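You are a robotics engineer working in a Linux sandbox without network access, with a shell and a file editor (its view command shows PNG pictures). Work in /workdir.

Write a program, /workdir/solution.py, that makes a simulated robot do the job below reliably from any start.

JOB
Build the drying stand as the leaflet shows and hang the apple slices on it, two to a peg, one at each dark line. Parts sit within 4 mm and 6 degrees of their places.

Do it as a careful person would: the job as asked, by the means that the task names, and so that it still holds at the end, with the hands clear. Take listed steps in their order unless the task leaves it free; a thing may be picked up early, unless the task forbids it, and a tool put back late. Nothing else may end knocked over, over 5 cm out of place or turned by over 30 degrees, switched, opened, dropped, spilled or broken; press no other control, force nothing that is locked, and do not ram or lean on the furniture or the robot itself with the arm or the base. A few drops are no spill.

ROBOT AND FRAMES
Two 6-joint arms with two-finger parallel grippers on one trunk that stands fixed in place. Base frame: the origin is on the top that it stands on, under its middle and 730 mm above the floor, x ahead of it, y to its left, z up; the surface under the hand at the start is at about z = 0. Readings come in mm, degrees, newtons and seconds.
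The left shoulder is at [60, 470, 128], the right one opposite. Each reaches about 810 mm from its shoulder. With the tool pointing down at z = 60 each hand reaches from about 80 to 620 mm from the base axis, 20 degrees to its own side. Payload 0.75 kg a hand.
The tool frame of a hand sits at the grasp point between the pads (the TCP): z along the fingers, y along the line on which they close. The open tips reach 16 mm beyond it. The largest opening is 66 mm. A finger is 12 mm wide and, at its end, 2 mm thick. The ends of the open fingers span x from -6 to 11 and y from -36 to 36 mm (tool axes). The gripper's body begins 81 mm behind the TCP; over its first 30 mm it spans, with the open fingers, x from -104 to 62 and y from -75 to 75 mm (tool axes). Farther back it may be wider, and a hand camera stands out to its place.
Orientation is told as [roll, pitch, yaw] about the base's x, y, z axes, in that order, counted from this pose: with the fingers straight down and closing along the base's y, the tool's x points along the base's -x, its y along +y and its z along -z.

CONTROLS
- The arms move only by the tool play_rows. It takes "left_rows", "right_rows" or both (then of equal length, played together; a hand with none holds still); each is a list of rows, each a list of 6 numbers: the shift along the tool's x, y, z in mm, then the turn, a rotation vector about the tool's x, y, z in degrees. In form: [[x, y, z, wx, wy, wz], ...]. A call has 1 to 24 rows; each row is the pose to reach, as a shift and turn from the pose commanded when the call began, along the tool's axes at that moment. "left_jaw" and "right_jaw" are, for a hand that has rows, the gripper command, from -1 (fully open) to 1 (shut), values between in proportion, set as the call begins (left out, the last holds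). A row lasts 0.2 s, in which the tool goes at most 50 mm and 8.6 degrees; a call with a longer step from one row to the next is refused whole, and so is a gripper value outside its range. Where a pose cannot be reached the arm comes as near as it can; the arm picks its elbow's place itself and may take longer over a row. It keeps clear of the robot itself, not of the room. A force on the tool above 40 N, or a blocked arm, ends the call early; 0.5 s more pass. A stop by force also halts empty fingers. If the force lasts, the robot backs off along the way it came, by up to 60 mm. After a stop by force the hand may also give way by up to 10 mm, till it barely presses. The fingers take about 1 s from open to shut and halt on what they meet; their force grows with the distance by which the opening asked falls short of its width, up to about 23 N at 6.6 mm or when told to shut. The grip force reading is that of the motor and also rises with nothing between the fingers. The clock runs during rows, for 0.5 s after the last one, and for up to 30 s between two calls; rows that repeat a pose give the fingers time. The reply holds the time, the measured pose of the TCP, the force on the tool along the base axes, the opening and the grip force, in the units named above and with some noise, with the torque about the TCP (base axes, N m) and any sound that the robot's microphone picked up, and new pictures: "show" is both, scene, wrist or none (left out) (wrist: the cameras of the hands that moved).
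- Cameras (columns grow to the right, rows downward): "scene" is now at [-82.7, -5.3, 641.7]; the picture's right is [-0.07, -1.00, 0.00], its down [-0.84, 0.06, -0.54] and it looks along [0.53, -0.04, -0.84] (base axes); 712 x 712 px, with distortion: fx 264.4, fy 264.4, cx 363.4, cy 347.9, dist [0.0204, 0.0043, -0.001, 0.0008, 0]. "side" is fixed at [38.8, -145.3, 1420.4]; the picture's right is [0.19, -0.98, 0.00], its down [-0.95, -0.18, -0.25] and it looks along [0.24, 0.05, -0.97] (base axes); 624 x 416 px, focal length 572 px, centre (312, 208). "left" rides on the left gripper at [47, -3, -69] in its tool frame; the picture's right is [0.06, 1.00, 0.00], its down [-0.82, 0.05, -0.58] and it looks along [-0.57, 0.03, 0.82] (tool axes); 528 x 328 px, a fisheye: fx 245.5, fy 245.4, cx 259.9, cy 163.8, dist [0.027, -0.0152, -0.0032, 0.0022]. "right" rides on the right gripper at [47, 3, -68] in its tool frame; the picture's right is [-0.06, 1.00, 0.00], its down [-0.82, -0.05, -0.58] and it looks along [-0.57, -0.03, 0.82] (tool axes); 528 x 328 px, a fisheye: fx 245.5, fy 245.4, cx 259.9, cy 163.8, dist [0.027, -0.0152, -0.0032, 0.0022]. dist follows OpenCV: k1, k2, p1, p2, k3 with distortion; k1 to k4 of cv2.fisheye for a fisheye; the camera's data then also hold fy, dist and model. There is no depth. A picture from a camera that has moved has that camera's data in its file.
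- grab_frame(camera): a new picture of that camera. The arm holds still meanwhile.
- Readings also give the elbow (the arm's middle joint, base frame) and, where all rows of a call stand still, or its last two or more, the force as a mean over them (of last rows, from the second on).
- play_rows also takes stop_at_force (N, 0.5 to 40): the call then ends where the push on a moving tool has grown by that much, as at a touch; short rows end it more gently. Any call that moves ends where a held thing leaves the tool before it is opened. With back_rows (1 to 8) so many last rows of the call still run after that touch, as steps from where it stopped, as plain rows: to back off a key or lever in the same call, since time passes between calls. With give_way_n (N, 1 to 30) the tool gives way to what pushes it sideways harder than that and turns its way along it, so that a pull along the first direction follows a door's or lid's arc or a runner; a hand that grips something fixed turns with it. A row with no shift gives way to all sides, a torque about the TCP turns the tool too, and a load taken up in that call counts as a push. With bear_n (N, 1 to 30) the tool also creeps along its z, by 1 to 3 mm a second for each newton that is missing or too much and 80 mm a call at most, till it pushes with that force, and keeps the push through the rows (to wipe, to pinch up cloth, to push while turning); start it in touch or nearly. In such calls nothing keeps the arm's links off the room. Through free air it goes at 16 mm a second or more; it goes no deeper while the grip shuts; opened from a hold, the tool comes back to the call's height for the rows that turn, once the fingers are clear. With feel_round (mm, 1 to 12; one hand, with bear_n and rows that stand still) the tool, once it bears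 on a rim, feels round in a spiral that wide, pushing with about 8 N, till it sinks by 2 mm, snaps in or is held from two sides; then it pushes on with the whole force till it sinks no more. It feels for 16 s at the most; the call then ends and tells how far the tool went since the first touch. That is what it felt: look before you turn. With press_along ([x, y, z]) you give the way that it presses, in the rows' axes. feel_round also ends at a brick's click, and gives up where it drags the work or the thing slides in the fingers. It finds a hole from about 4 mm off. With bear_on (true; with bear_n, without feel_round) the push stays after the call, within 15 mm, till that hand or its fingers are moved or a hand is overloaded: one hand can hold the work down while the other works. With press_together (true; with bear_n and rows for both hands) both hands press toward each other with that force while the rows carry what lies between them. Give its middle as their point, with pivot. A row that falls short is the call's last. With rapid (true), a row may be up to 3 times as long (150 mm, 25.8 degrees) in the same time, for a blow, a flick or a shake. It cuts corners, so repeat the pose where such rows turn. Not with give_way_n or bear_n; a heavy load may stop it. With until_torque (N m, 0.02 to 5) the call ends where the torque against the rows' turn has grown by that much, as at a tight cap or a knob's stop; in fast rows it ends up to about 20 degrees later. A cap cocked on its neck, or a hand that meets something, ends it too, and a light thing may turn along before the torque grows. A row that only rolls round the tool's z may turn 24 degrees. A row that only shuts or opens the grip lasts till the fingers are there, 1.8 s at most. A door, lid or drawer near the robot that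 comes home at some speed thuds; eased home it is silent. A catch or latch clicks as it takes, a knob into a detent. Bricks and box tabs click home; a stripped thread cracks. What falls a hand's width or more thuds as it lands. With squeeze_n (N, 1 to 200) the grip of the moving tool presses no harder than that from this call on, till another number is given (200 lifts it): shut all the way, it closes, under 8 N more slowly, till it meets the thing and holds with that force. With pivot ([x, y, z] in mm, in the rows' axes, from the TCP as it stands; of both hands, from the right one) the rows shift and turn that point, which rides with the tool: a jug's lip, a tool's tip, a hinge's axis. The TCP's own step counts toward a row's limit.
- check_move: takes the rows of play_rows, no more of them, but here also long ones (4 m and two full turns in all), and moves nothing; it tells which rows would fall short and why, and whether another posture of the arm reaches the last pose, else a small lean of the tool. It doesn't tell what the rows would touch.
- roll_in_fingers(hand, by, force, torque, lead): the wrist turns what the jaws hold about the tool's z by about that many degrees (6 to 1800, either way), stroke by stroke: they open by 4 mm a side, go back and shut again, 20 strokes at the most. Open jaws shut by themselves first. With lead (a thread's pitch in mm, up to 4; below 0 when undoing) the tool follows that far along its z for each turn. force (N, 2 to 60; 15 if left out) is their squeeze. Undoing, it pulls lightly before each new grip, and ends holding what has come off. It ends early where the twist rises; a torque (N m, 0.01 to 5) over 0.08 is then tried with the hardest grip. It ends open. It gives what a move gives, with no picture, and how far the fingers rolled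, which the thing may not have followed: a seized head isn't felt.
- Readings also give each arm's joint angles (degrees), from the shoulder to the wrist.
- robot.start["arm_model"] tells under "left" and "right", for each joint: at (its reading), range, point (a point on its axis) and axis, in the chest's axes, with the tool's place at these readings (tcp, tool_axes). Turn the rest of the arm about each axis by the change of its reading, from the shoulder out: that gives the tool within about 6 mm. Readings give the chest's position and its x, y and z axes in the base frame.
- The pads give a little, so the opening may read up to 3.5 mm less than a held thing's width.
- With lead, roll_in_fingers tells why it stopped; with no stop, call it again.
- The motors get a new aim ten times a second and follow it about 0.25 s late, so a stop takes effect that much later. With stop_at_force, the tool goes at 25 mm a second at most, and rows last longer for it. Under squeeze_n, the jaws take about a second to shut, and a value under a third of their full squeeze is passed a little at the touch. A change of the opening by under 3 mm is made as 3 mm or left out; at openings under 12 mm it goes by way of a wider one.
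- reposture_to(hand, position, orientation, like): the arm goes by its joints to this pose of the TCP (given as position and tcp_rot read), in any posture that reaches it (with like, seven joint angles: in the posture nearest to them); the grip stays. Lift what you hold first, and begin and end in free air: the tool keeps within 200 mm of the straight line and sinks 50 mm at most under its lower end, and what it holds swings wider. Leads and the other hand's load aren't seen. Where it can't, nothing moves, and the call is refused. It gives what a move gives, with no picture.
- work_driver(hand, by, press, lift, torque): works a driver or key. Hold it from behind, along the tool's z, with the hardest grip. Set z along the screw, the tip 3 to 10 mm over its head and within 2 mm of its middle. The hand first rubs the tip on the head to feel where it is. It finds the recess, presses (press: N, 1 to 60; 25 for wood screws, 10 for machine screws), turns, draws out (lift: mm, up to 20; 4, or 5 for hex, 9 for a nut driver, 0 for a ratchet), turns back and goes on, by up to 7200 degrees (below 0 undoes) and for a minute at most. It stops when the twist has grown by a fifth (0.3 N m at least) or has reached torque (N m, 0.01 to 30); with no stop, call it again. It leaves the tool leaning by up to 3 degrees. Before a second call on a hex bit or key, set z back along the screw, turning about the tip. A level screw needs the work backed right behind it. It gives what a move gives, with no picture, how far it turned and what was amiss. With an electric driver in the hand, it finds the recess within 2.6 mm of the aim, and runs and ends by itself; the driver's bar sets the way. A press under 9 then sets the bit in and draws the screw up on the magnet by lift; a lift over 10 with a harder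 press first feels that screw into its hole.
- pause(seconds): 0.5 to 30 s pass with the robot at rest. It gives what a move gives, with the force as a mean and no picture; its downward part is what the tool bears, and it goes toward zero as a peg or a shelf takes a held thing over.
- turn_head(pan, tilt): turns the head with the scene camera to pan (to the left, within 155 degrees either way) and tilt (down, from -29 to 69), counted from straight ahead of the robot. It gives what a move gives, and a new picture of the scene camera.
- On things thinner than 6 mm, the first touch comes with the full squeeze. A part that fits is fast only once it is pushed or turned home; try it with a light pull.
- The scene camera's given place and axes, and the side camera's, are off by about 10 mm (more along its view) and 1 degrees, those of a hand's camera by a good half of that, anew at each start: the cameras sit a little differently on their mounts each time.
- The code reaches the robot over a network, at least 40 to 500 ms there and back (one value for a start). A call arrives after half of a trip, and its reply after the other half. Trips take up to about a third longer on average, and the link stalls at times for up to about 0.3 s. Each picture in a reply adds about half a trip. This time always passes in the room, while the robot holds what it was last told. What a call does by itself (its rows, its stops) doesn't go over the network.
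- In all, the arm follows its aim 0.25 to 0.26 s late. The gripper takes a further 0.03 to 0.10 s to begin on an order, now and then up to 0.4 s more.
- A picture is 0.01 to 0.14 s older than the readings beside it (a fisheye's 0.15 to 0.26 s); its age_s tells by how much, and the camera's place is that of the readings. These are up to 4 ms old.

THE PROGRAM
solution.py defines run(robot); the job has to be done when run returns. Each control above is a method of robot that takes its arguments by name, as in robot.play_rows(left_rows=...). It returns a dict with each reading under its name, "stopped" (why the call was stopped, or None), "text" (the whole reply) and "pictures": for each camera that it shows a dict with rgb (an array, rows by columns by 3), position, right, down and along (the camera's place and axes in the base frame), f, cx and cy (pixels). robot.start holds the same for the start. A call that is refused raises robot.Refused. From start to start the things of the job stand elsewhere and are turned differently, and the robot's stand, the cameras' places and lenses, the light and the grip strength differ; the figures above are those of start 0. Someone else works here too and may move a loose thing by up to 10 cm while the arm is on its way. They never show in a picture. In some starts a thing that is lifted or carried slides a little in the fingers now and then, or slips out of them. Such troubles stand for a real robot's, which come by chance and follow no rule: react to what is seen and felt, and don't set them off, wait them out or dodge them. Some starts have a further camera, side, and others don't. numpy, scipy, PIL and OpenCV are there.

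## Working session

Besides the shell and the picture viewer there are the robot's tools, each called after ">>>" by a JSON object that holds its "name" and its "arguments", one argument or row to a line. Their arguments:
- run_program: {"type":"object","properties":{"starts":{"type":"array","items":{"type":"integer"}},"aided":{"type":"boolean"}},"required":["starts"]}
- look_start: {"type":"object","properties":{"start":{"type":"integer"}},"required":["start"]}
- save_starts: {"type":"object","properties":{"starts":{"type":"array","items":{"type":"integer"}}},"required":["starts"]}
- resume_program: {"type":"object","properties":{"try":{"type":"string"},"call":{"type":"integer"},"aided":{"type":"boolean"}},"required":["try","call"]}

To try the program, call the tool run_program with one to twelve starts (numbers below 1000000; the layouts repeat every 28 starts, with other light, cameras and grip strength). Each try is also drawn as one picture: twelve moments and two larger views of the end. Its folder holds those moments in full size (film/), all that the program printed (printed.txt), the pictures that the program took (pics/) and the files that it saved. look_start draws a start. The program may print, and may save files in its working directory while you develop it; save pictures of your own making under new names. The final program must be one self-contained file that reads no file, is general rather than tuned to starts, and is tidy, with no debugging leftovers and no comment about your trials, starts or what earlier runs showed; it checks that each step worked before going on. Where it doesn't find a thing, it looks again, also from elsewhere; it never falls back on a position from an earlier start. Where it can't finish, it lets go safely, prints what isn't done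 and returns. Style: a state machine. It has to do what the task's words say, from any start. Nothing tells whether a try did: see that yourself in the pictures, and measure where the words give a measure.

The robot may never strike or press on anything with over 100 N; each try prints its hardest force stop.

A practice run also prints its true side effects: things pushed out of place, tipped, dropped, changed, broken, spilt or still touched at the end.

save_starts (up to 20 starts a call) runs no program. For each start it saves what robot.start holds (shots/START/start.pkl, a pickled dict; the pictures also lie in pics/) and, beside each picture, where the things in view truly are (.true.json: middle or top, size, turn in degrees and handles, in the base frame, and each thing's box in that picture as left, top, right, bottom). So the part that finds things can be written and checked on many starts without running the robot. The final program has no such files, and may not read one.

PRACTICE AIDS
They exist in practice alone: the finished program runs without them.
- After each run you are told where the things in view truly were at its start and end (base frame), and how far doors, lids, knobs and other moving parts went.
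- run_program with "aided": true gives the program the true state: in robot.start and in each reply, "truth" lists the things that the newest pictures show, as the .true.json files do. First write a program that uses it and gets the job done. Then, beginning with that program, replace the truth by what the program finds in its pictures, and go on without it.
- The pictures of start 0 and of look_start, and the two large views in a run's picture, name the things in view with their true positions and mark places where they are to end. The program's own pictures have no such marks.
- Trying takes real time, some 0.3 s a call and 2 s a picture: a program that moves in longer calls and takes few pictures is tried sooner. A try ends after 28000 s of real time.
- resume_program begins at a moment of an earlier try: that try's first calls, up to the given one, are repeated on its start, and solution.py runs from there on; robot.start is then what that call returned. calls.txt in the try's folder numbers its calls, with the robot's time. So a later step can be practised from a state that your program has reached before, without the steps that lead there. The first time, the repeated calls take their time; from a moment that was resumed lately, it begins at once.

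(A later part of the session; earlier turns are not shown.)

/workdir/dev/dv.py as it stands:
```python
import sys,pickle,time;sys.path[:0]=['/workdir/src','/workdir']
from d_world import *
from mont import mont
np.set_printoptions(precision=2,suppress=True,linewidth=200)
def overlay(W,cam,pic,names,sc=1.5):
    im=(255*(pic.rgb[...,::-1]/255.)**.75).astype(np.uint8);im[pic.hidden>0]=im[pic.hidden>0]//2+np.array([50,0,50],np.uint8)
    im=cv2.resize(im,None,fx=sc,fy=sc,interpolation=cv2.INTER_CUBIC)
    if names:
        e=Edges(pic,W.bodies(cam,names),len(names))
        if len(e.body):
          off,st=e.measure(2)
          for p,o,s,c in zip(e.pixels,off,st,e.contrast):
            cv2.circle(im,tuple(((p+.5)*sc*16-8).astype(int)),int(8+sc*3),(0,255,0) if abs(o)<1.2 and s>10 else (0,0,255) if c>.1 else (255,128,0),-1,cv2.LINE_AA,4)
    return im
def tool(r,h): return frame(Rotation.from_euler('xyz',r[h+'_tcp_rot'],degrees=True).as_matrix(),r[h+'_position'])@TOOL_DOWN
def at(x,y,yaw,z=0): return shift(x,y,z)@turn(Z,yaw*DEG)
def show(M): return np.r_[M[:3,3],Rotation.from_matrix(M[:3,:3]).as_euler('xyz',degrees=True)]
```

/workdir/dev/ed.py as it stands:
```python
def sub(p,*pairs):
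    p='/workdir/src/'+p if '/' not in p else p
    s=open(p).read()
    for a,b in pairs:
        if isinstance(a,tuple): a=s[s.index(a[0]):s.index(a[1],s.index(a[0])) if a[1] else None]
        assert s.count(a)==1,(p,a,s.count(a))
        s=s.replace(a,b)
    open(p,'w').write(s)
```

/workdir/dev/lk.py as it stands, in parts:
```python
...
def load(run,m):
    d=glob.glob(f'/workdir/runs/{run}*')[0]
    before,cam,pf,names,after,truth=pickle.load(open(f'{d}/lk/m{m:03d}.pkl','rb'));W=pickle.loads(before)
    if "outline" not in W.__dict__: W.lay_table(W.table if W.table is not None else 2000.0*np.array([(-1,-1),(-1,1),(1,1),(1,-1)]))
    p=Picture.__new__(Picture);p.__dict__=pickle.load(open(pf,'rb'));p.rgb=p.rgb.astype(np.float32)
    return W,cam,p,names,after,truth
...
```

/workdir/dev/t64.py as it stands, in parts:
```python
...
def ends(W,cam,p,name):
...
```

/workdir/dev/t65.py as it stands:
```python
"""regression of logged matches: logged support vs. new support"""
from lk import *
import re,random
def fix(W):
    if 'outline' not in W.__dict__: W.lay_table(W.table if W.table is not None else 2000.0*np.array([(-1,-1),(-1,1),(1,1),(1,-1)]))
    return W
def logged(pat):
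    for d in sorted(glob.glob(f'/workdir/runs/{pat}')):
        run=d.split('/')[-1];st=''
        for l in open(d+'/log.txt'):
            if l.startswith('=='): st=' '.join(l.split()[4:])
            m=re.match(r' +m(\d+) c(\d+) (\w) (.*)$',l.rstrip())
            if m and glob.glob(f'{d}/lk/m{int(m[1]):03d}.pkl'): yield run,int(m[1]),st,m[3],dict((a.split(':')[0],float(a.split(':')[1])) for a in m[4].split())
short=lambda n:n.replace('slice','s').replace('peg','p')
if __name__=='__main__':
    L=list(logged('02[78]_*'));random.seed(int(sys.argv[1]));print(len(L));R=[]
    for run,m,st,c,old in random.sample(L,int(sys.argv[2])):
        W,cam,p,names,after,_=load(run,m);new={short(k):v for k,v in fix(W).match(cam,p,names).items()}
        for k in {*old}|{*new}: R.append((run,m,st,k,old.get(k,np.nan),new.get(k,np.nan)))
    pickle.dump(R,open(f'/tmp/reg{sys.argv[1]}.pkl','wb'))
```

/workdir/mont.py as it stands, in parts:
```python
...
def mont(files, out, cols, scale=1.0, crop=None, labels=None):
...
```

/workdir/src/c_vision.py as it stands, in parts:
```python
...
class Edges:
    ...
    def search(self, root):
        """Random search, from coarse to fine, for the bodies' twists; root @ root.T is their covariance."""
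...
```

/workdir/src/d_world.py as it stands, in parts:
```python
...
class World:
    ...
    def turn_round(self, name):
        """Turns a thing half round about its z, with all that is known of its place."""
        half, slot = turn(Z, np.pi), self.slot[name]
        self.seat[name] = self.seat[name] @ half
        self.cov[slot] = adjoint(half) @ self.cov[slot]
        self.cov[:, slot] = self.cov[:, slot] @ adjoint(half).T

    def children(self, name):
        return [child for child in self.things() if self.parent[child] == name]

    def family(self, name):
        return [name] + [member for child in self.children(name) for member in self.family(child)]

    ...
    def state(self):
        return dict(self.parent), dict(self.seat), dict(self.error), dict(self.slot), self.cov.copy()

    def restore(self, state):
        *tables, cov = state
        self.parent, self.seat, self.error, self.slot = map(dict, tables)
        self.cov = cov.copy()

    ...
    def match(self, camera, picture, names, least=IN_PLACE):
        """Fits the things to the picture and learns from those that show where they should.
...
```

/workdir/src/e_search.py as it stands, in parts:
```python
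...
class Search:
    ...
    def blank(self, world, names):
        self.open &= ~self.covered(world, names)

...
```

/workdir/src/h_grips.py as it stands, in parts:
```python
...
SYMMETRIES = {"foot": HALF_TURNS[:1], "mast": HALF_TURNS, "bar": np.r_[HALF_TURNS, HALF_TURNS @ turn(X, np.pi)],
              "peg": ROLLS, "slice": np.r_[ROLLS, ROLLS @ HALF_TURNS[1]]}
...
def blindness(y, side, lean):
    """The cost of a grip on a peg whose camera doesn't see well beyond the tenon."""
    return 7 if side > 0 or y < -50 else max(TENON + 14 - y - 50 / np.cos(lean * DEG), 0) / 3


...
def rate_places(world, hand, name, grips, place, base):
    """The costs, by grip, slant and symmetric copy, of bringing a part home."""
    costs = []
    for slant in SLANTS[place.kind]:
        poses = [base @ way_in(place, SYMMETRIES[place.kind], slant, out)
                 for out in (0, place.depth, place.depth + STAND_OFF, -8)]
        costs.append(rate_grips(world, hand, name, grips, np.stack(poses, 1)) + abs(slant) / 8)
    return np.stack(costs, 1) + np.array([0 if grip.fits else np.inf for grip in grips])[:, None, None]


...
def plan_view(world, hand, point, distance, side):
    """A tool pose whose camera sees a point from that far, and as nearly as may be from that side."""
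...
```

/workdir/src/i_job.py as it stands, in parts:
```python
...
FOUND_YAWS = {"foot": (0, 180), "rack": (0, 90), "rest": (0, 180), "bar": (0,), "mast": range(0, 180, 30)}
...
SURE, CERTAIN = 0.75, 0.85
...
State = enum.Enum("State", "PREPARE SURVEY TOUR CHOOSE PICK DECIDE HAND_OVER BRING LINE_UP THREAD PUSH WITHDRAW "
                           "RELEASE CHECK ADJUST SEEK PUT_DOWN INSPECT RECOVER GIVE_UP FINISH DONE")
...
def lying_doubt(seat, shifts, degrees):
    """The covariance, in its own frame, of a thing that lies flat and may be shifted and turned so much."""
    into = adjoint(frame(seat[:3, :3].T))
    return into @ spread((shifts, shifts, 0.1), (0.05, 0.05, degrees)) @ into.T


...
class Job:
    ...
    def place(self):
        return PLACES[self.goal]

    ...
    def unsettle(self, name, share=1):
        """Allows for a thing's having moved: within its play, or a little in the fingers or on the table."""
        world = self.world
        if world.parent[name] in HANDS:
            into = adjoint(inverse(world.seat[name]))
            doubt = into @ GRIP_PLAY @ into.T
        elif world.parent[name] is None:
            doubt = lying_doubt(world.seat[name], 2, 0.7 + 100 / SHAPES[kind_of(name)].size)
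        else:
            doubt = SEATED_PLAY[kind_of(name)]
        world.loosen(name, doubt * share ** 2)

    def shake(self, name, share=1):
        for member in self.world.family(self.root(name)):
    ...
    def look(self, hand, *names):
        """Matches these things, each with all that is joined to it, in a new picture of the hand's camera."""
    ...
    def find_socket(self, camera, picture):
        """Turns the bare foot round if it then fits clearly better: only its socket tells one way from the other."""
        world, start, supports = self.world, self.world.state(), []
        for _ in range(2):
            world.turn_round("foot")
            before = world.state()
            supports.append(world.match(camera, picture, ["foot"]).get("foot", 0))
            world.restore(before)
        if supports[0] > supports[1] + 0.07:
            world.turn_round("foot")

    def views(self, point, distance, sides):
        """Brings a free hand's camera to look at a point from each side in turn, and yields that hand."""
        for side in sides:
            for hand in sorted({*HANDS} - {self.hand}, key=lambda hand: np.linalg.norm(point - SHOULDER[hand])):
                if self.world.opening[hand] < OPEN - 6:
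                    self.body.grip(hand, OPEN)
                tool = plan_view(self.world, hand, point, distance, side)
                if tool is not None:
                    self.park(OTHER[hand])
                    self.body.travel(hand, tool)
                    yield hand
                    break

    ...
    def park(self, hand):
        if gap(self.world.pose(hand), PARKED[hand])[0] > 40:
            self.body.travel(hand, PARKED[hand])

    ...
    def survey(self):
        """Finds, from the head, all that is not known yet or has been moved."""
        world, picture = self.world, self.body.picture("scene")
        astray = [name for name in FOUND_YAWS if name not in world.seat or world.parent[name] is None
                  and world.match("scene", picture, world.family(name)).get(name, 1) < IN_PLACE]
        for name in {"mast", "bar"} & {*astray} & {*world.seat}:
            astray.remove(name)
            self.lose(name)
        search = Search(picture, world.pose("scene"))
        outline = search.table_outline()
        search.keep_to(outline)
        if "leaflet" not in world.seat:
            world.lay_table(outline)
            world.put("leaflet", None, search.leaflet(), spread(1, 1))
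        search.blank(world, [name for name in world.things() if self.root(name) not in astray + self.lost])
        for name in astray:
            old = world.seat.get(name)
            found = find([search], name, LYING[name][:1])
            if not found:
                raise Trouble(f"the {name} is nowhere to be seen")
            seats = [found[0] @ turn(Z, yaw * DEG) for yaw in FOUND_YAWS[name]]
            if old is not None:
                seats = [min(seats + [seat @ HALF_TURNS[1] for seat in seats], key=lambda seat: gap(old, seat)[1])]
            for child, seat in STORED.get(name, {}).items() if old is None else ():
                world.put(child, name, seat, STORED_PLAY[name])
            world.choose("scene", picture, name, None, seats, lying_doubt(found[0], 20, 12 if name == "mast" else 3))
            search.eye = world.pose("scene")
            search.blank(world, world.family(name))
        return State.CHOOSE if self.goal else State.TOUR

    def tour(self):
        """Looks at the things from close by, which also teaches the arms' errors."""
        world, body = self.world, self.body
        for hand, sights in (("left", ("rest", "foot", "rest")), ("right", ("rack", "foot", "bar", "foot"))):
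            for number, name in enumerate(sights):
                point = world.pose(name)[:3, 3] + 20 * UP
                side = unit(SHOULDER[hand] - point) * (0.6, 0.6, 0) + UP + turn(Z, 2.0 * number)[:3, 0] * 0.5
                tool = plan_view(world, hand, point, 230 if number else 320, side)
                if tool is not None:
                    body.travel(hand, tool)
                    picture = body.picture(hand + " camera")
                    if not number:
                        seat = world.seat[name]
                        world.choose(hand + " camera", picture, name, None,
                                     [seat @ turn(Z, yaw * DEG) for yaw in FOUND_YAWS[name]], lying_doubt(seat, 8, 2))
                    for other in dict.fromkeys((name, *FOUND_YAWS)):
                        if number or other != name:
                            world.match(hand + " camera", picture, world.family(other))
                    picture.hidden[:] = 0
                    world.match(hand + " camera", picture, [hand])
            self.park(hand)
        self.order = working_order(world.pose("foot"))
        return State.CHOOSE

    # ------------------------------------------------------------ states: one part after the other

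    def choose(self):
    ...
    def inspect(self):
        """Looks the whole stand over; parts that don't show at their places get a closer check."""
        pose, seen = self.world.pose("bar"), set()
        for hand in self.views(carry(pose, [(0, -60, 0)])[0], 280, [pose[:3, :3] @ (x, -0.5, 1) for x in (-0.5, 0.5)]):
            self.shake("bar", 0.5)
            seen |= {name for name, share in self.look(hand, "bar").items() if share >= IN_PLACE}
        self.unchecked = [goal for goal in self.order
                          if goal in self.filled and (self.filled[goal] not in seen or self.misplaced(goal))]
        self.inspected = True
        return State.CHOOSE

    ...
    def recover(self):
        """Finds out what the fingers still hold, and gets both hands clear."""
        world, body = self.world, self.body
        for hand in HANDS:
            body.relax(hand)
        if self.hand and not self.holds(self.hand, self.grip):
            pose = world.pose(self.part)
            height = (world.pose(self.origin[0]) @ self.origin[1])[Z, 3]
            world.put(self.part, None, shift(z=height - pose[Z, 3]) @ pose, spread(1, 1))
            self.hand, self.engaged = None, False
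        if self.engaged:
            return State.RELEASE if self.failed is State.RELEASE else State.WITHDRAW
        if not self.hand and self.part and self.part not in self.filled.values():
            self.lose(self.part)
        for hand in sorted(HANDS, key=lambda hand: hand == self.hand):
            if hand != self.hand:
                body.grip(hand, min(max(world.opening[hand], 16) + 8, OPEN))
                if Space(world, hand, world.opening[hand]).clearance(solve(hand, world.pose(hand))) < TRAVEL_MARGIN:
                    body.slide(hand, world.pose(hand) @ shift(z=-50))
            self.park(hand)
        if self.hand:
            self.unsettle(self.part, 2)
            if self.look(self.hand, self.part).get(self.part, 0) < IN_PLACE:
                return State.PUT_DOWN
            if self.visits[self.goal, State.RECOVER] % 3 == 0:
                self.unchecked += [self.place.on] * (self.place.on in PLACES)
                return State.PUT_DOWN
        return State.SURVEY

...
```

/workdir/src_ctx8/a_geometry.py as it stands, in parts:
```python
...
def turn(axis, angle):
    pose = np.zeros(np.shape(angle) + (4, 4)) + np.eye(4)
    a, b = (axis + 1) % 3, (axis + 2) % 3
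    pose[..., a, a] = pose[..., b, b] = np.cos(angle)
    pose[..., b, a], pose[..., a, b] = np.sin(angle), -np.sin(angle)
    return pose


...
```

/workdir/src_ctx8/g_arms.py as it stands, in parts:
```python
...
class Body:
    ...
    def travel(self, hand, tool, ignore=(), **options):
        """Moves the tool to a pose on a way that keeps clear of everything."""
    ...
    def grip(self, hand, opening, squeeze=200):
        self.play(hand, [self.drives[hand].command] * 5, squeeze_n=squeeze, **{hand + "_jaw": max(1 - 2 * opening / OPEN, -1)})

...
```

```bash
cd /workdir/dev; cat > /tmp/e4.py <<'EOF'
from ed import sub
sub('i_job.py',
(('''        """Turns the bare foot round if it then fits''','''    def views(self'''),
'''        """Matches the bare foot, turned round if that fits clearly better: only its socket tells the two ways apart."""
        world, start = self.world, self.world.state()
        support, kept = world.match(camera, picture, ["foot"]).get("foot", 0), world.state()
        world.restore(start)
        world.turn_round("foot")
        if world.match(camera, picture, ["foot"]).get("foot", 0) < max(support + 0.08, SURE):
            world.restore(kept)

'''),
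('''            search.blank(world, world.family(name))
        return State.CHOOSE if self.goal''','''            search.blank(world, world.family(name))
        if not world.children("foot"):
            self.find_socket("scene", picture)
        return State.CHOOSE if self.goal'''),
(('''                tool = plan_view(world, hand, point, 230 if number else 320, side)''','''            self.park(hand)
        self.order'''),
'''                tool = plan_view(world, hand, point, 230 if number else 320, side)
                if tool is None:
                    continue
                body.travel(hand, tool)
                camera, seat = hand + " camera", world.seat[name]
                picture = body.picture(camera)
                if name == "foot":
                    self.find_socket(camera, picture)
                elif number:
                    world.match(camera, picture, world.family(name))
                else:
                    seats = [seat @ turn(Z, yaw * DEG) for yaw in FOUND_YAWS[name]]
                    world.choose(camera, picture, name, None, seats, lying_doubt(seat, 8, 2))
                for other in FOUND_YAWS:
                    if other != name:
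                        world.match(camera, picture, world.family(other))
                picture.hidden[:] = 0
                world.match(camera, picture, [hand])
'''),
# F
('''if share >= IN_PLACE}''','''if share >= SURE}'''),
# C
('''        if self.engaged:
            return State.RELEASE if self.failed is State.RELEASE else State.WITHDRAW
''','''        if self.engaged:
            return State.RELEASE if self.failed is State.RELEASE else State.WITHDRAW
        self.misses[self.goal][self.hand] += self.failed in (State.BRING, State.LINE_UP)
'''))
sub('h_grips.py',
('''np.cos(lean * DEG), 0) / 3''','''np.cos(lean * DEG), 0) / 2'''),
('''    """The costs, by grip, slant and symmetric copy, of bringing a part home."""
    costs = []
''','''    """The costs, by grip, slant and symmetric copy, of bringing a part home; a hand on its side sees and aims badly."""
    tools = base @ place.seat @ SYMMETRIES[place.kind] @ np.array([grip.pose for grip in grips])[:, None]
    own = 8 * tools[..., Z, Y] ** 4 + [[0 if grip.fits else np.inf] for grip in grips]
    costs = []
'''),
('''    return np.stack(costs, 1) + np.array([0 if grip.fits else np.inf for grip in grips])[:, None, None]
''','''    return np.stack(costs, 1) + own[:, None]
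'''))
EOF
PYTHONPATH=. python /tmp/e4.py; cat dry.py; cat t62.py; grep -c INSPECT ../runs/02[78]*/log.txt | tr '\n' ' '
```

```text
from dv import *
from h_grips import *
from lay import layout
import os
def lay_world(n):
    f=f'/workdir/dev/cache{n}.pkl'
    if not os.path.exists(f):
        D=layout(n);s=pickle.load(open(f'/workdir/shots/{n}/start.pkl','rb'));p=Picture(s['pictures']['scene']);S=Search(p,p.pose);o=S.table_outline();S.keep_to(o)
        P={k:at(*D[v][0]['centre'][:2],D[v][0]['yaw'],15*(k=='bar')) for k,v in dict(foot='drying stand foot',mast='forked mast',bar='cross bar').items()}
        P['leaflet']=S.leaflet()
        for k in('foot','leaflet','mast','bar'): S.blank(SHAPES[kind_of(k)],P[k])
        for k,v,c in(('rest','peg rest','drying peg'),('rack','slice rack','cored apple slice')):
            if v in D: P[k]=at(*D[v][0]['centre'][:2],D[v][0]['yaw'])
            else:
                M=S.find(SHAPES[k],np.eye(4))[0][1];y=D[c][0]['yaw'] if c in D else None
                C=np.array([t['centre'] for t in D.get(c,[])]);P[k]=M
                a=min((show(M)[5]+q for q in((0,180,-180) if k=='rest' else range(-270,360,90))),key=lambda a:abs(a+90));P[k]=at(*M[:2,3],a)
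        pickle.dump((P,np.sort(o[:,0])[2:].mean()),open(f,'wb'))
    P,wall=pickle.load(open(f,'rb'));W=World();W.wall=wall;W.table=np.array([(-100,-700),(wall,-700),(wall,700),(-100,700.)]);C=spread(1,1)
    for k,M in P.items(): W.put(k,None,M,C)
    for i,x in enumerate(REST_SLOTS): W.put(f'peg{i}','rest',shift(x,55,27.4),C)
    for i,(x,y) in enumerate(RACK_SLOTS): W.put(f'slice{i}','rack',shift(x,y,38),C)
    for h in HANDS: W.read_joints(h,solve(h,shift(300,SHOULDER[h][1],320)@TOOL_DOWN));W.opening[h]=66
    return W
if __name__=='__main__':
  for n in map(int,sys.argv[1:]) if sys.argv[1:] else range(28):
    W=lay_world(n);filled={'ground':'foot'};out=[];t=time.time()
    for i,k in enumerate(working_order(W.pose('foot'))):
            p=PLACES[k];names=[m for m in W.things() if kind_of(m)==p.kind and m not in filled.values()]
            names.sort(key=lambda m:np.linalg.norm(W.pose(m)[:3,3]-SHOULDER['right']))
            m=names[0];pl=plan_picking(W,m,p,W.pose(filled[p.on]),collections.Counter())
            pp=plan_putting(W,pl.hand,m,pl.grip,p,W.pose(filled[p.on]),collections.Counter())
            out.append('%s%s%s%.0f'%(pl.hand[0].upper(),'>'*(pp.hand!=pl.hand),'/'*(pp.slant!=0),pl.cost));W.put(m,filled[p.on],p.seat,spread(1,1));filled[k]=m
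            if i%4==1: out.append('|')
    print('%2d'%n,show(W.pose('foot'))[[0,1,5]].round(),'%.0f'%W.wall,*out,'%.0fs'%(time.time()-t))
from ck import *
import sys,collections
rows=[]
for d in sorted(sum((glob.glob(f'/workdir/runs/{a}*') for a in sys.argv[1:]),[])):
    if d[-2:] in('78','82'): continue
    F=sorted(glob.glob(d+'/ck/*'));T=collections.OrderedDict()
    for f in F:
        st=f.split('/')[-1][5:].rsplit('_',1)[0]
        if st not in('LINE_UP','WITHDRAW','RECOVER'): continue
        j=pickle.load(open(f,'rb'))[1]
        if not j.goal or j.place.kind!='peg' or not j.hand: continue
        k=(j.goal,j.hand)
        if k not in T and st=='LINE_UP':
            w=j.world;v=inverse(w.seat[j.hand+' camera'])@w.seat[j.part]
            p=carry(v,[(0,TENON,0)])[0];ang=np.arctan2(-p[1],p[2])/DEG
            s=w.seat[j.part];lean=np.arcsin(s[2,1])/DEG
            z=(inverse(w.pose('bar'))@j.aim(0))[:3,2]
            T[k]=[d[-2:],j.hand[0],ang,np.linalg.norm(p),lean,inverse(s)[1,3],np.arctan2(z[0],-z[2])/DEG,0,0]
        if k in T and st=='WITHDRAW': T[k][7]+=1
        if k in T and st=='RECOVER': T[k][8]+=1
    rows+=T.values()
rows.sort(key=lambda r:r[2])
for lo,hi in((-90,10),(10,15),(15,20),(20,25),(25,30),(30,35),(35,99)):
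    R=[r for r in rows if lo<=r[2]<hi]
    print(lo,hi,len(R),'lean',sorted({int(round(r[4]/7.5)*7.5) for r in R}),'y',sorted({int(round(r[5]/5)*5) for r in R}),'miss',[(r[0],r[1],r[7],r[8],round(r[6])) for r in R if r[7] or r[8]])
for lo,hi in((0,20),(20,40),(40,55),(55,70),(70,100)):
  for h in 'lr':
    R=[r for r in rows if lo<=abs(r[6])<hi and r[1]==h]
    print('roll',lo,hi,h,len(R),[(r[0],r[7],r[8],round(r[2])) for r in R if r[7] or r[8] or lo>50])
print(sorted(round(r[2]) for r in rows))
../runs/027_start65/log.txt:2 ../runs/027_start66/log.txt:2 ../runs/027_start67/log.txt:2 ../runs/027_start68/log.txt:2 ../runs/027_start69/log.txt:2 ../runs/027_start70/log.txt:2 ../runs/027_start71/log.txt:2 ../runs/027_start72/log.txt:2 ../runs/028_start73/log.txt:2 ../runs/028_start74/log.txt:2 ../runs/028_start75/log.txt:2 ../runs/028_start76/log.txt:0 ../runs/028_start77/log.txt:2 ../runs/028_start78/log.txt:0 ../runs/028_start79/log.txt:2 ../runs/028_start80/log.txt:2 ../runs/028_start81/log.txt:2 ../runs/028_start82/log.txt:0 ../runs/028_start83/log.txt:3 
```

```bash
cd /workdir/dev; cat > /tmp/e5.py <<'EOF'
from ed import sub
sub('i_job.py',
(('''        world, start = self.world, self.world.state()
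        support, kept = world.match(camera, picture, ["foot"])''','''    def views(self'''),
'''        world = self.world
        support = world.match(camera, picture, ["foot"]).get("foot", 0)
        for _ in range(2):
            kept, needed = world.state(), max(support + 0.08, SURE)
            world.turn_round("foot")
            support = world.match(camera, picture, ["foot"]).get("foot", 0)
            if support < needed:
                world.restore(kept)
                break

'''))
EOF
PYTHONPATH=. python /tmp/e5.py
sed -i "s/W.wall=wall;W.table=np.array(\[(-100,-700),(wall,-700),(wall,700),(-100,700.)\])/W.wall=wall;W.lay_table(np.array([(-100,-700),(wall,-700),(wall,700),(-100,700.)]))/" dry.py
cat > t69.py <<'EOF'
from t65 import *
import itertools
for key,g in itertools.groupby(logged('02[578]_*'),key=lambda x:(x[0],x[2])):
    if not key[1].startswith('INSPECT'): continue
    best={};old={}
    for run,m,st,c,o in g:
        W,cam,p,names,after,_=load(run,m)
        for k,v in W.match(cam,p,names).items(): best[k]=max(best.get(k,0),v)
    print(key[0][-2:],len(best),{k:round(float(v),2) for k,v in best.items() if v<0.8})
EOF
export OMP_NUM_THREADS=1; python t69.py > /tmp/o0 2>&1 & python dry.py > /tmp/o1 2>&1; wait; cat /tmp/o0 /tmp/o1
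```

```text
58 7 {'peg2': 0.74}
58 15 {'slice0': 0.78, 'peg1': 0.63, 'slice1': 0.65, 'slice4': 0.72, 'peg2': 0.73, 'slice3': 0.75, 'slice6': 0.74}
61 7 {}
61 15 {}
65 7 {}
65 15 {'peg3': 0.78, 'slice5': 0.77}
66 7 {}
66 15 {}
67 7 {}
67 15 {}
68 7 {}
68 15 {'peg3': 0.71}
69 7 {}
69 15 {'slice4': 0.68, 'slice0': 0.78, 'peg2': 0.79, 'peg3': 0.78, 'slice3': 0.74}
70 7 {}
70 15 {'slice5': 0.79}
71 7 {}
71 15 {'peg1': 0.79}
72 7 {}
72 15 {'peg2': 0.7}
73 7 {}
73 15 {}
74 7 {'peg0': 0.76}
74 15 {'bar': 0.8}
75 7 {}
75 15 {'peg2': 0.78}
77 7 {}
77 15 {'peg0': 0.79, 'peg1': 0.78, 'peg2': 0.63}
79 7 {}
79 15 {'slice7': 0.75}
80 7 {}
80 15 {}
81 7 {}
81 15 {'peg1': 0.77}
83 7 {'peg1': 0.76}
83 7 {'peg0': 0.02, 'peg1': 0.57, 'peg2': 0.02, 'peg3': 0.03}
83 7 {'peg1': 0.6}
 0 [ 497. -120.  180.] 801 L>15 R1 | R27 R14 L7 L4 | R0 R/5 R0 R/3 | R0 R/9 R0 R5 | 36s
 1 [ 461. -122.  -97.] 808 R3 R1 | L3 L9 L>17 L>17 | R0 R0 R0 R0 | R0 R0 R0 R0 | 9s
 2 [ 476. -133. -176.] 687 R1 R1 | R15 R12 L8 L5 | R0 R/3 R0 R2 | R0 R/3 R0 R2 | 9s
 3 [ 479. -190.    3.] 720 R2 R1 | R5 R14 L>17 L>17 | R1 R1 R0 R0 | R0 R0 R0 R0 | 8s
 4 [ 467. -132.   -2.] 722 L24 R4 | R3 R3 R4 R7 | R0 R0 R0 R0 | R0 R0 R0 R0 | 9s
 5 [ 413. -188. -179.] 765 R2 R0 | R14 R12 L12 L10 | R0 R0 R0 R0 | R0 R0 R0 R0 | 9s
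 6 [ 444. -126.  -84.] 857 R4 R1 | L3 L9 L>17 L>17 | R0 R0 R0 R0 | R0 R0 R0 R0 | 9s
 7 [ 392. -165.  166.] 758 L>15 R0 | R11 R12 L4 L4 | R0 R0 R0 R0 | R0 R0 R0 R0 | 9s
 8 [ 533. -207. -167.] 797 R1 R2 | R19 R17 L>17 L>17 | R0 R2 R0 R0 | R0 R2 R0 R0 | 8s
 9 [ 455. -136.  -95.] 856 R4 R3 | L3 L10 L>17 L>17 | R0 R0 R0 R0 | R0 R0 R0 R0 | 9s
10 [441. -90. -94.] 834 R5 R3 | L3 L3 L>17 L>17 | R0 R0 R0 R0 | R0 R0 R0 R0 | 10s
11 [ 423. -174.  179.] 670 R2 R0 | R11 R9 L11 L6 | R0 R/3 R0 R0 | R0 R/3 R0 R0 | 9s
12 [ 315. -176.  -88.] 690 R0 R0 | L3 R4 R7 L>17 | R2 R0 R0 R0 | R0 R0 R0 R0 | 10s
13 [ 353. -129.   86.] 773 L5 R4 | L11 L14 L>18 L>18 | R0 R0 R0 R0 | R0 R0 R0 R0 | 9s
14 [ 397. -158.  104.] 759 R7 R0 | L10 L15 L>19 L>19 | R0 R1 R0 R1 | R0 R1 R0 R1 | 9s
15 [ 552. -181. -173.] 842 R2 R1 | R24 R18 L>18 L>18 | R0 R/6 R0 R2 | R0 R/9 R0 R2 | 7s
16 [342. -53.   0.] 628 L10 L4 | L>17 L>17 L13 L16 | R0 R0 R0 R0 | R0 R1 R0 R0 | 10s
17 [ 363. -134.  -96.] 754 L6 R0 | L3 L4 R12 L>17 | R0 R0 R0 R0 | R0 R0 R0 R0 | 10s
18 [ 460. -133.  -90.] 831 R4 R1 | L3 R11 L>17 L>17 | R0 R0 R0 R0 | R0 R0 R0 R0 | 9s
19 [ 528. -124.   -2.] 756 L>17 R4 | R6 R8 R13 R16 | R0 R9 R0 R2 | R0 R1 R0 R0 | 8s
20 [ 392. -114.   96.] 809 R0 R0 | L11 L12 L>19 L>19 | R0 R2 R0 R2 | R0 R2 R0 R2 | 9s
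21 [ 441. -151.  -87.] 822 R2 R2 | L3 R15 L>17 L>17 | R0 R0 R0 R0 | R0 R0 R0 R0 | 9s
22 [ 434. -222.    8.] 732 L>15 R0 | R5 R6 L>17 L>17 | R1 R0 R0 R0 | R0 R0 R0 R0 | 8s
23 [ 403. -136.   87.] 746 R0 R2 | L11 R14 L>18 L>19 | R0 R0 R0 R0 | R0 R0 R0 R0 | 9s
24 [ 429. -169.  174.] 674 R1 R0 | R19 R14 L8 L4 | R1 R/3 R0 R0 | R0 R/3 R0 R0 | 9s
25 [ 568. -225. -171.] 852 R2 R3 | R21 R14 R16 L>17 | R0 R/4 R0 R2 | R0 R/5 R0 R2 | 7s
26 [ 558. -209. -163.] 836 R2 R3 | R19 R11 L>17 L>17 | R0 R/4 R0 R1 | R0 R/4 R0 R1 | 7s
27 [307. -44. -90.] 705 L3 R1 | L4 L8 L11 L16 | R0 R0 R0 R0 | R0 R0 R0 R0 | 11s
```

```bash
cd /workdir/dev; PYTHONPATH=. python - <<'EOF'
from ed import sub
sub('i_job.py',('''            seen |= {name for name, share in self.look(hand, "bar").items() if share >= SURE}
''','''            seen |= {name for name, share in self.look(hand, "bar").items()
                     if share >= (IN_PLACE if self.world.children(name) else SURE)}
'''))
EOF
sed -n 355,392p ../runs/028_start83/log.txt | grep -v "moved"; python - <<'EOF'
import pickle,numpy as np
np.set_printoptions(precision=1,suppress=True,linewidth=200)
R=pickle.load(open('/tmp/ends.pkl','rb'))
for r in R:
    e=r[5]
    if r[2] in('BRING','LINE_UP') and (abs(e[0])>1.5 or abs(e[2])>1.5): print(r[0],r[1],r[2],r[3],r[4],'%.1f(%.2f) %.1f(%.2f)'%tuple(e),r[6])
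EOF
```

```text
   m176 c249 r foot:0.95 mast:0.91 bar:0.97 p0:0.90 p1:0.72 p2:0.90 p3:0.94
   m177 c251 r foot:0.96 mast:0.65 bar:0.83 p0:0.86 p1:0.72 p2:0.85 p3:0.88
== c251 t529 real706 CHOOSE peg0 inner line of peg 3 None
== c251 t529 real706 PICK peg0 inner line of peg 3 None
   m178 c254 r rack:0.59 s0:1.00 s1:0.96 s2:0.88 s3:0.89 s4:0.99 s5:0.78 s6:0.91 s7:0.93
   m179 c256 r rack:0.76 s0:1.00 s1:0.53 s2:0.66 s3:0.93 s4:0.97 s5:0.99 s6:0.87 s7:0.79
   m180 c263 r s4:0.77
== c263 t554 real735 DECIDE slice4 inner line of peg 3 right
== c263 t554 real735 BRING slice4 inner line of peg 3 right
   m181 c267 r foot:0.98 mast:0.88 bar:0.98 p1:0.89
   m182 c267 r s4:0.80
== c267 t571 real756 LINE_UP slice4 inner line of peg 3 right
   m183 c269 r foot:0.95 mast:0.94 bar:0.98 p1:0.87 p3:0.88
   m184 c269 r s4:0.78
   m185 c272 r foot:0.95 mast:0.93 bar:0.98 p1:0.87 p2:1.00 p3:0.83
   m186 c272 r s4:0.68
   m187 c272 r s4:0.73
== c274 t580 real768 THREAD slice4 inner line of peg 3 right
push [  1.5 -81.    6.    0.2   0.1   0.3]
   m188 c276 r foot:0.96 mast:0.97 bar:0.93 p2:0.89 p3:0.00
   m189 c276 r s4:0.57
   m190 c276 r s4:0.66
     [  9.9 -23.3 -10.2   0.4   0.2   4.5] [-6.6, -5.7, -6.5]
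Trouble in THREAD: the right arm was stopped: stopped in row 7 (right hand): the held thing left the tool; the commanded pose is now the measured one
== c277 t587 real786 RECOVER slice4 inner line of peg 3 right
65 190 BRING slice7 0.93 -0.1(0.60) 6.5(0.66) [ 0.2  1.  29.5]
65 192 LINE_UP slice7 0.96 -0.1(0.60) 6.5(0.51) [ 0.   0.8 29.7]
65 194 LINE_UP slice7 0.97 -0.1(0.60) 6.5(0.11) [ 0.1  0.7 29.8]
65 206 BRING slice2 0.97 -3.9(0.46) -0.1(0.92) [-0.1 -0.5 30.2]
65 208 LINE_UP slice2 0.99 -4.1(0.44) -0.1(0.91) [-0.1 -0.5 29.9]
65 210 LINE_UP slice2 0.97 -4.1(0.43) -0.1(0.91) [-0.1 -0.5 29.8]
65 234 BRING slice1 0.46 -2.5(0.83) -0.5(0.87) [ 1.1 -0.5 30.6]
65 243 LINE_UP slice1 0.98 -3.7(0.36) -0.1(0.91) [-1.2 -0.6 39. ]
65 245 LINE_UP slice1 0.95 -3.7(0.34) -0.1(0.91) [-1.2 -0.6 38.9]
65 289 LINE_UP slice4 0.78 4.3(0.44) 0.1(0.86) [-1.8  0.1 31.3]
66 221 BRING slice0 0.94 -0.1(0.90) 2.3(0.70) [ 0.4 -0.7 30.6]
66 223 LINE_UP slice0 0.94 -0.1(0.90) 2.7(0.73) [ 0.3 -0.7 30.7]
66 225 LINE_UP slice0 0.88 -0.1(0.89) 2.5(0.70) [ 0.2 -0.8 30.8]
66 284 LINE_UP slice7 1.0 -4.9(0.61) -0.1(0.86) [ 0.1 -0.2 30.5]
66 286 LINE_UP slice7 1.0 -4.7(0.59) -0.1(0.83) [ 0.1 -0.2 30.6]
66 298 LINE_UP slice3 1.0 3.7(0.37) 0.1(0.68) [-0.4 -0.  30.3]
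70 268 BRING slice7 0.95 -0.3(0.87) -3.3(0.09) [ 0.6 -0.3 29.8]
70 318 LINE_UP slice5 0.83 -0.5(0.58) 6.5(0.27) [-0.3  0.5 31.4]
72 378 LINE_UP slice7 0.88 -0.7(0.88) 1.7(0.90) [-4.9 -0.7 33.8]
73 240 LINE_UP slice1 0.95 6.5(0.44) -0.1(0.51) [ 1.9 -0.2 31.2]
73 270 LINE_UP slice2 0.93 2.1(0.45) -0.3(0.51) [ 2.  -0.2 31.8]
73 280 BRING slice7 0.84 -2.3(0.92) -0.1(0.34) [ 1.3 -0.1 30.5]
73 282 LINE_UP slice7 0.86 -2.1(0.92) -0.3(0.37) [ 1.4 -0.  30.8]
73 284 LINE_UP slice7 0.56 -2.1(0.92) -0.3(0.36) [ 1.4 -0.  30.8]
73 293 BRING slice3 0.84 -2.5(0.91) -0.3(0.44) [-1.2  0.2 30.7]
73 295 LINE_UP slice3 0.8 -2.3(0.91) -0.3(0.42) [-1.2  0.2 30.8]
73 297 LINE_UP slice3 0.55 -2.3(0.91) -0.3(0.41) [-1.2  0.3 30.9]
74 188 BRING slice4 0.94 -6.5(0.59) 0.1(0.92) [ 0.2  0.1 29.8]
74 190 LINE_UP slice4 0.94 -6.5(0.56) 0.1(0.93) [ 0.2  0.1 29.8]
74 192 LINE_UP slice4 0.94 -6.5(0.58) 0.1(0.92) [ 0.1  0.1 29.8]
74 236 BRING slice6 0.88 -5.5(0.50) -0.1(0.69) [ 1.   0.5 29.9]
74 238 LINE_UP slice6 0.9 -5.9(0.48) -0.1(0.67) [ 1.   0.5 29.9]
74 240 LINE_UP slice6 0.88 -5.5(0.47) -0.1(0.69) [ 0.9  0.5 30. ]
74 262 BRING slice7 0.86 -5.5(0.69) -0.1(0.82) [ 0.5 -0.1 30. ]
74 264 LINE_UP slice7 0.91 -5.7(0.69) -0.3(0.75) [ 0.5 -0.1 30. ]
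74 266 LINE_UP slice7 0.85 -5.7(0.69) -0.1(0.76) [ 0.3 -0.1 30. ]
74 277 LINE_UP slice3 0.86 -6.5(0.65) 1.3(0.79) [-2.  -0.5 31.9]
74 279 LINE_UP slice3 0.88 -6.5(0.67) 1.5(0.82) [-2.4 -0.7 32.2]
77 241 BRING slice1 0.95 -4.1(0.54) -0.1(0.86) [ 1.1 -0.2 31. ]
77 243 LINE_UP slice1 0.95 -4.1(0.48) -0.1(0.90) [ 1.1 -0.3 31. ]
81 214 BRING slice4 0.64 -1.9(0.79) 0.3(0.80) [-0.7  0.6 30.1]
83 182 BRING slice4 0.8 -0.5(0.80) -3.5(0.93) [-4.6 -0.2 30.3]
83 184 LINE_UP slice4 0.78 -0.5(0.86) -3.1(0.93) [-5.5 -0.2 31.3]
83 186 LINE_UP slice4 0.68 -1.1(0.85) -2.5(0.91) [-6.6  0.1 31.2]
83 637 BRING slice0 0.66 -2.5(0.53) 0.1(0.91) [-2.1 -0.7 32.9]
83 676 BRING slice6 0.99 5.7(0.67) -0.3(0.63) [ 0.5 -0.2 31.5]
83 678 LINE_UP slice6 0.99 5.5(0.43) -0.1(0.65) [ 0.4 -0.2 31.5]
83 680 LINE_UP slice6 0.96 5.7(0.68) -0.1(0.69) [ 0.5 -0.2 31.7]
```

```bash
cd /workdir/dev; cat > t70.py <<'EOF'
from lk import *
ims=[];lab=[]
for a in sys.argv[1:]:
    run,m=a.split(':')
    W,cam,p,names,after,_=load('02[578]_start'+run,int(m));W.parent,W.seat,W.error=after['p'],after['s'],after['e']
    h=p.hidden.copy();im=overlay(W,cam,p,names,2.5);p.hidden[:]=0;raw=overlay(W,cam,p,[],2.5)
    ims.append(np.hstack([x[60:620,560:690] for x in(raw,im)]));lab.append(a)
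mont(ims,'/workdir/v/a.png',6,1,labels=lab)
EOF
python t70.py 83:182 83:186 73:282 73:295 65:234 81:214 74:188 74:262 66:284 65:206 66:223 72:378
```

```text
(no output)
```

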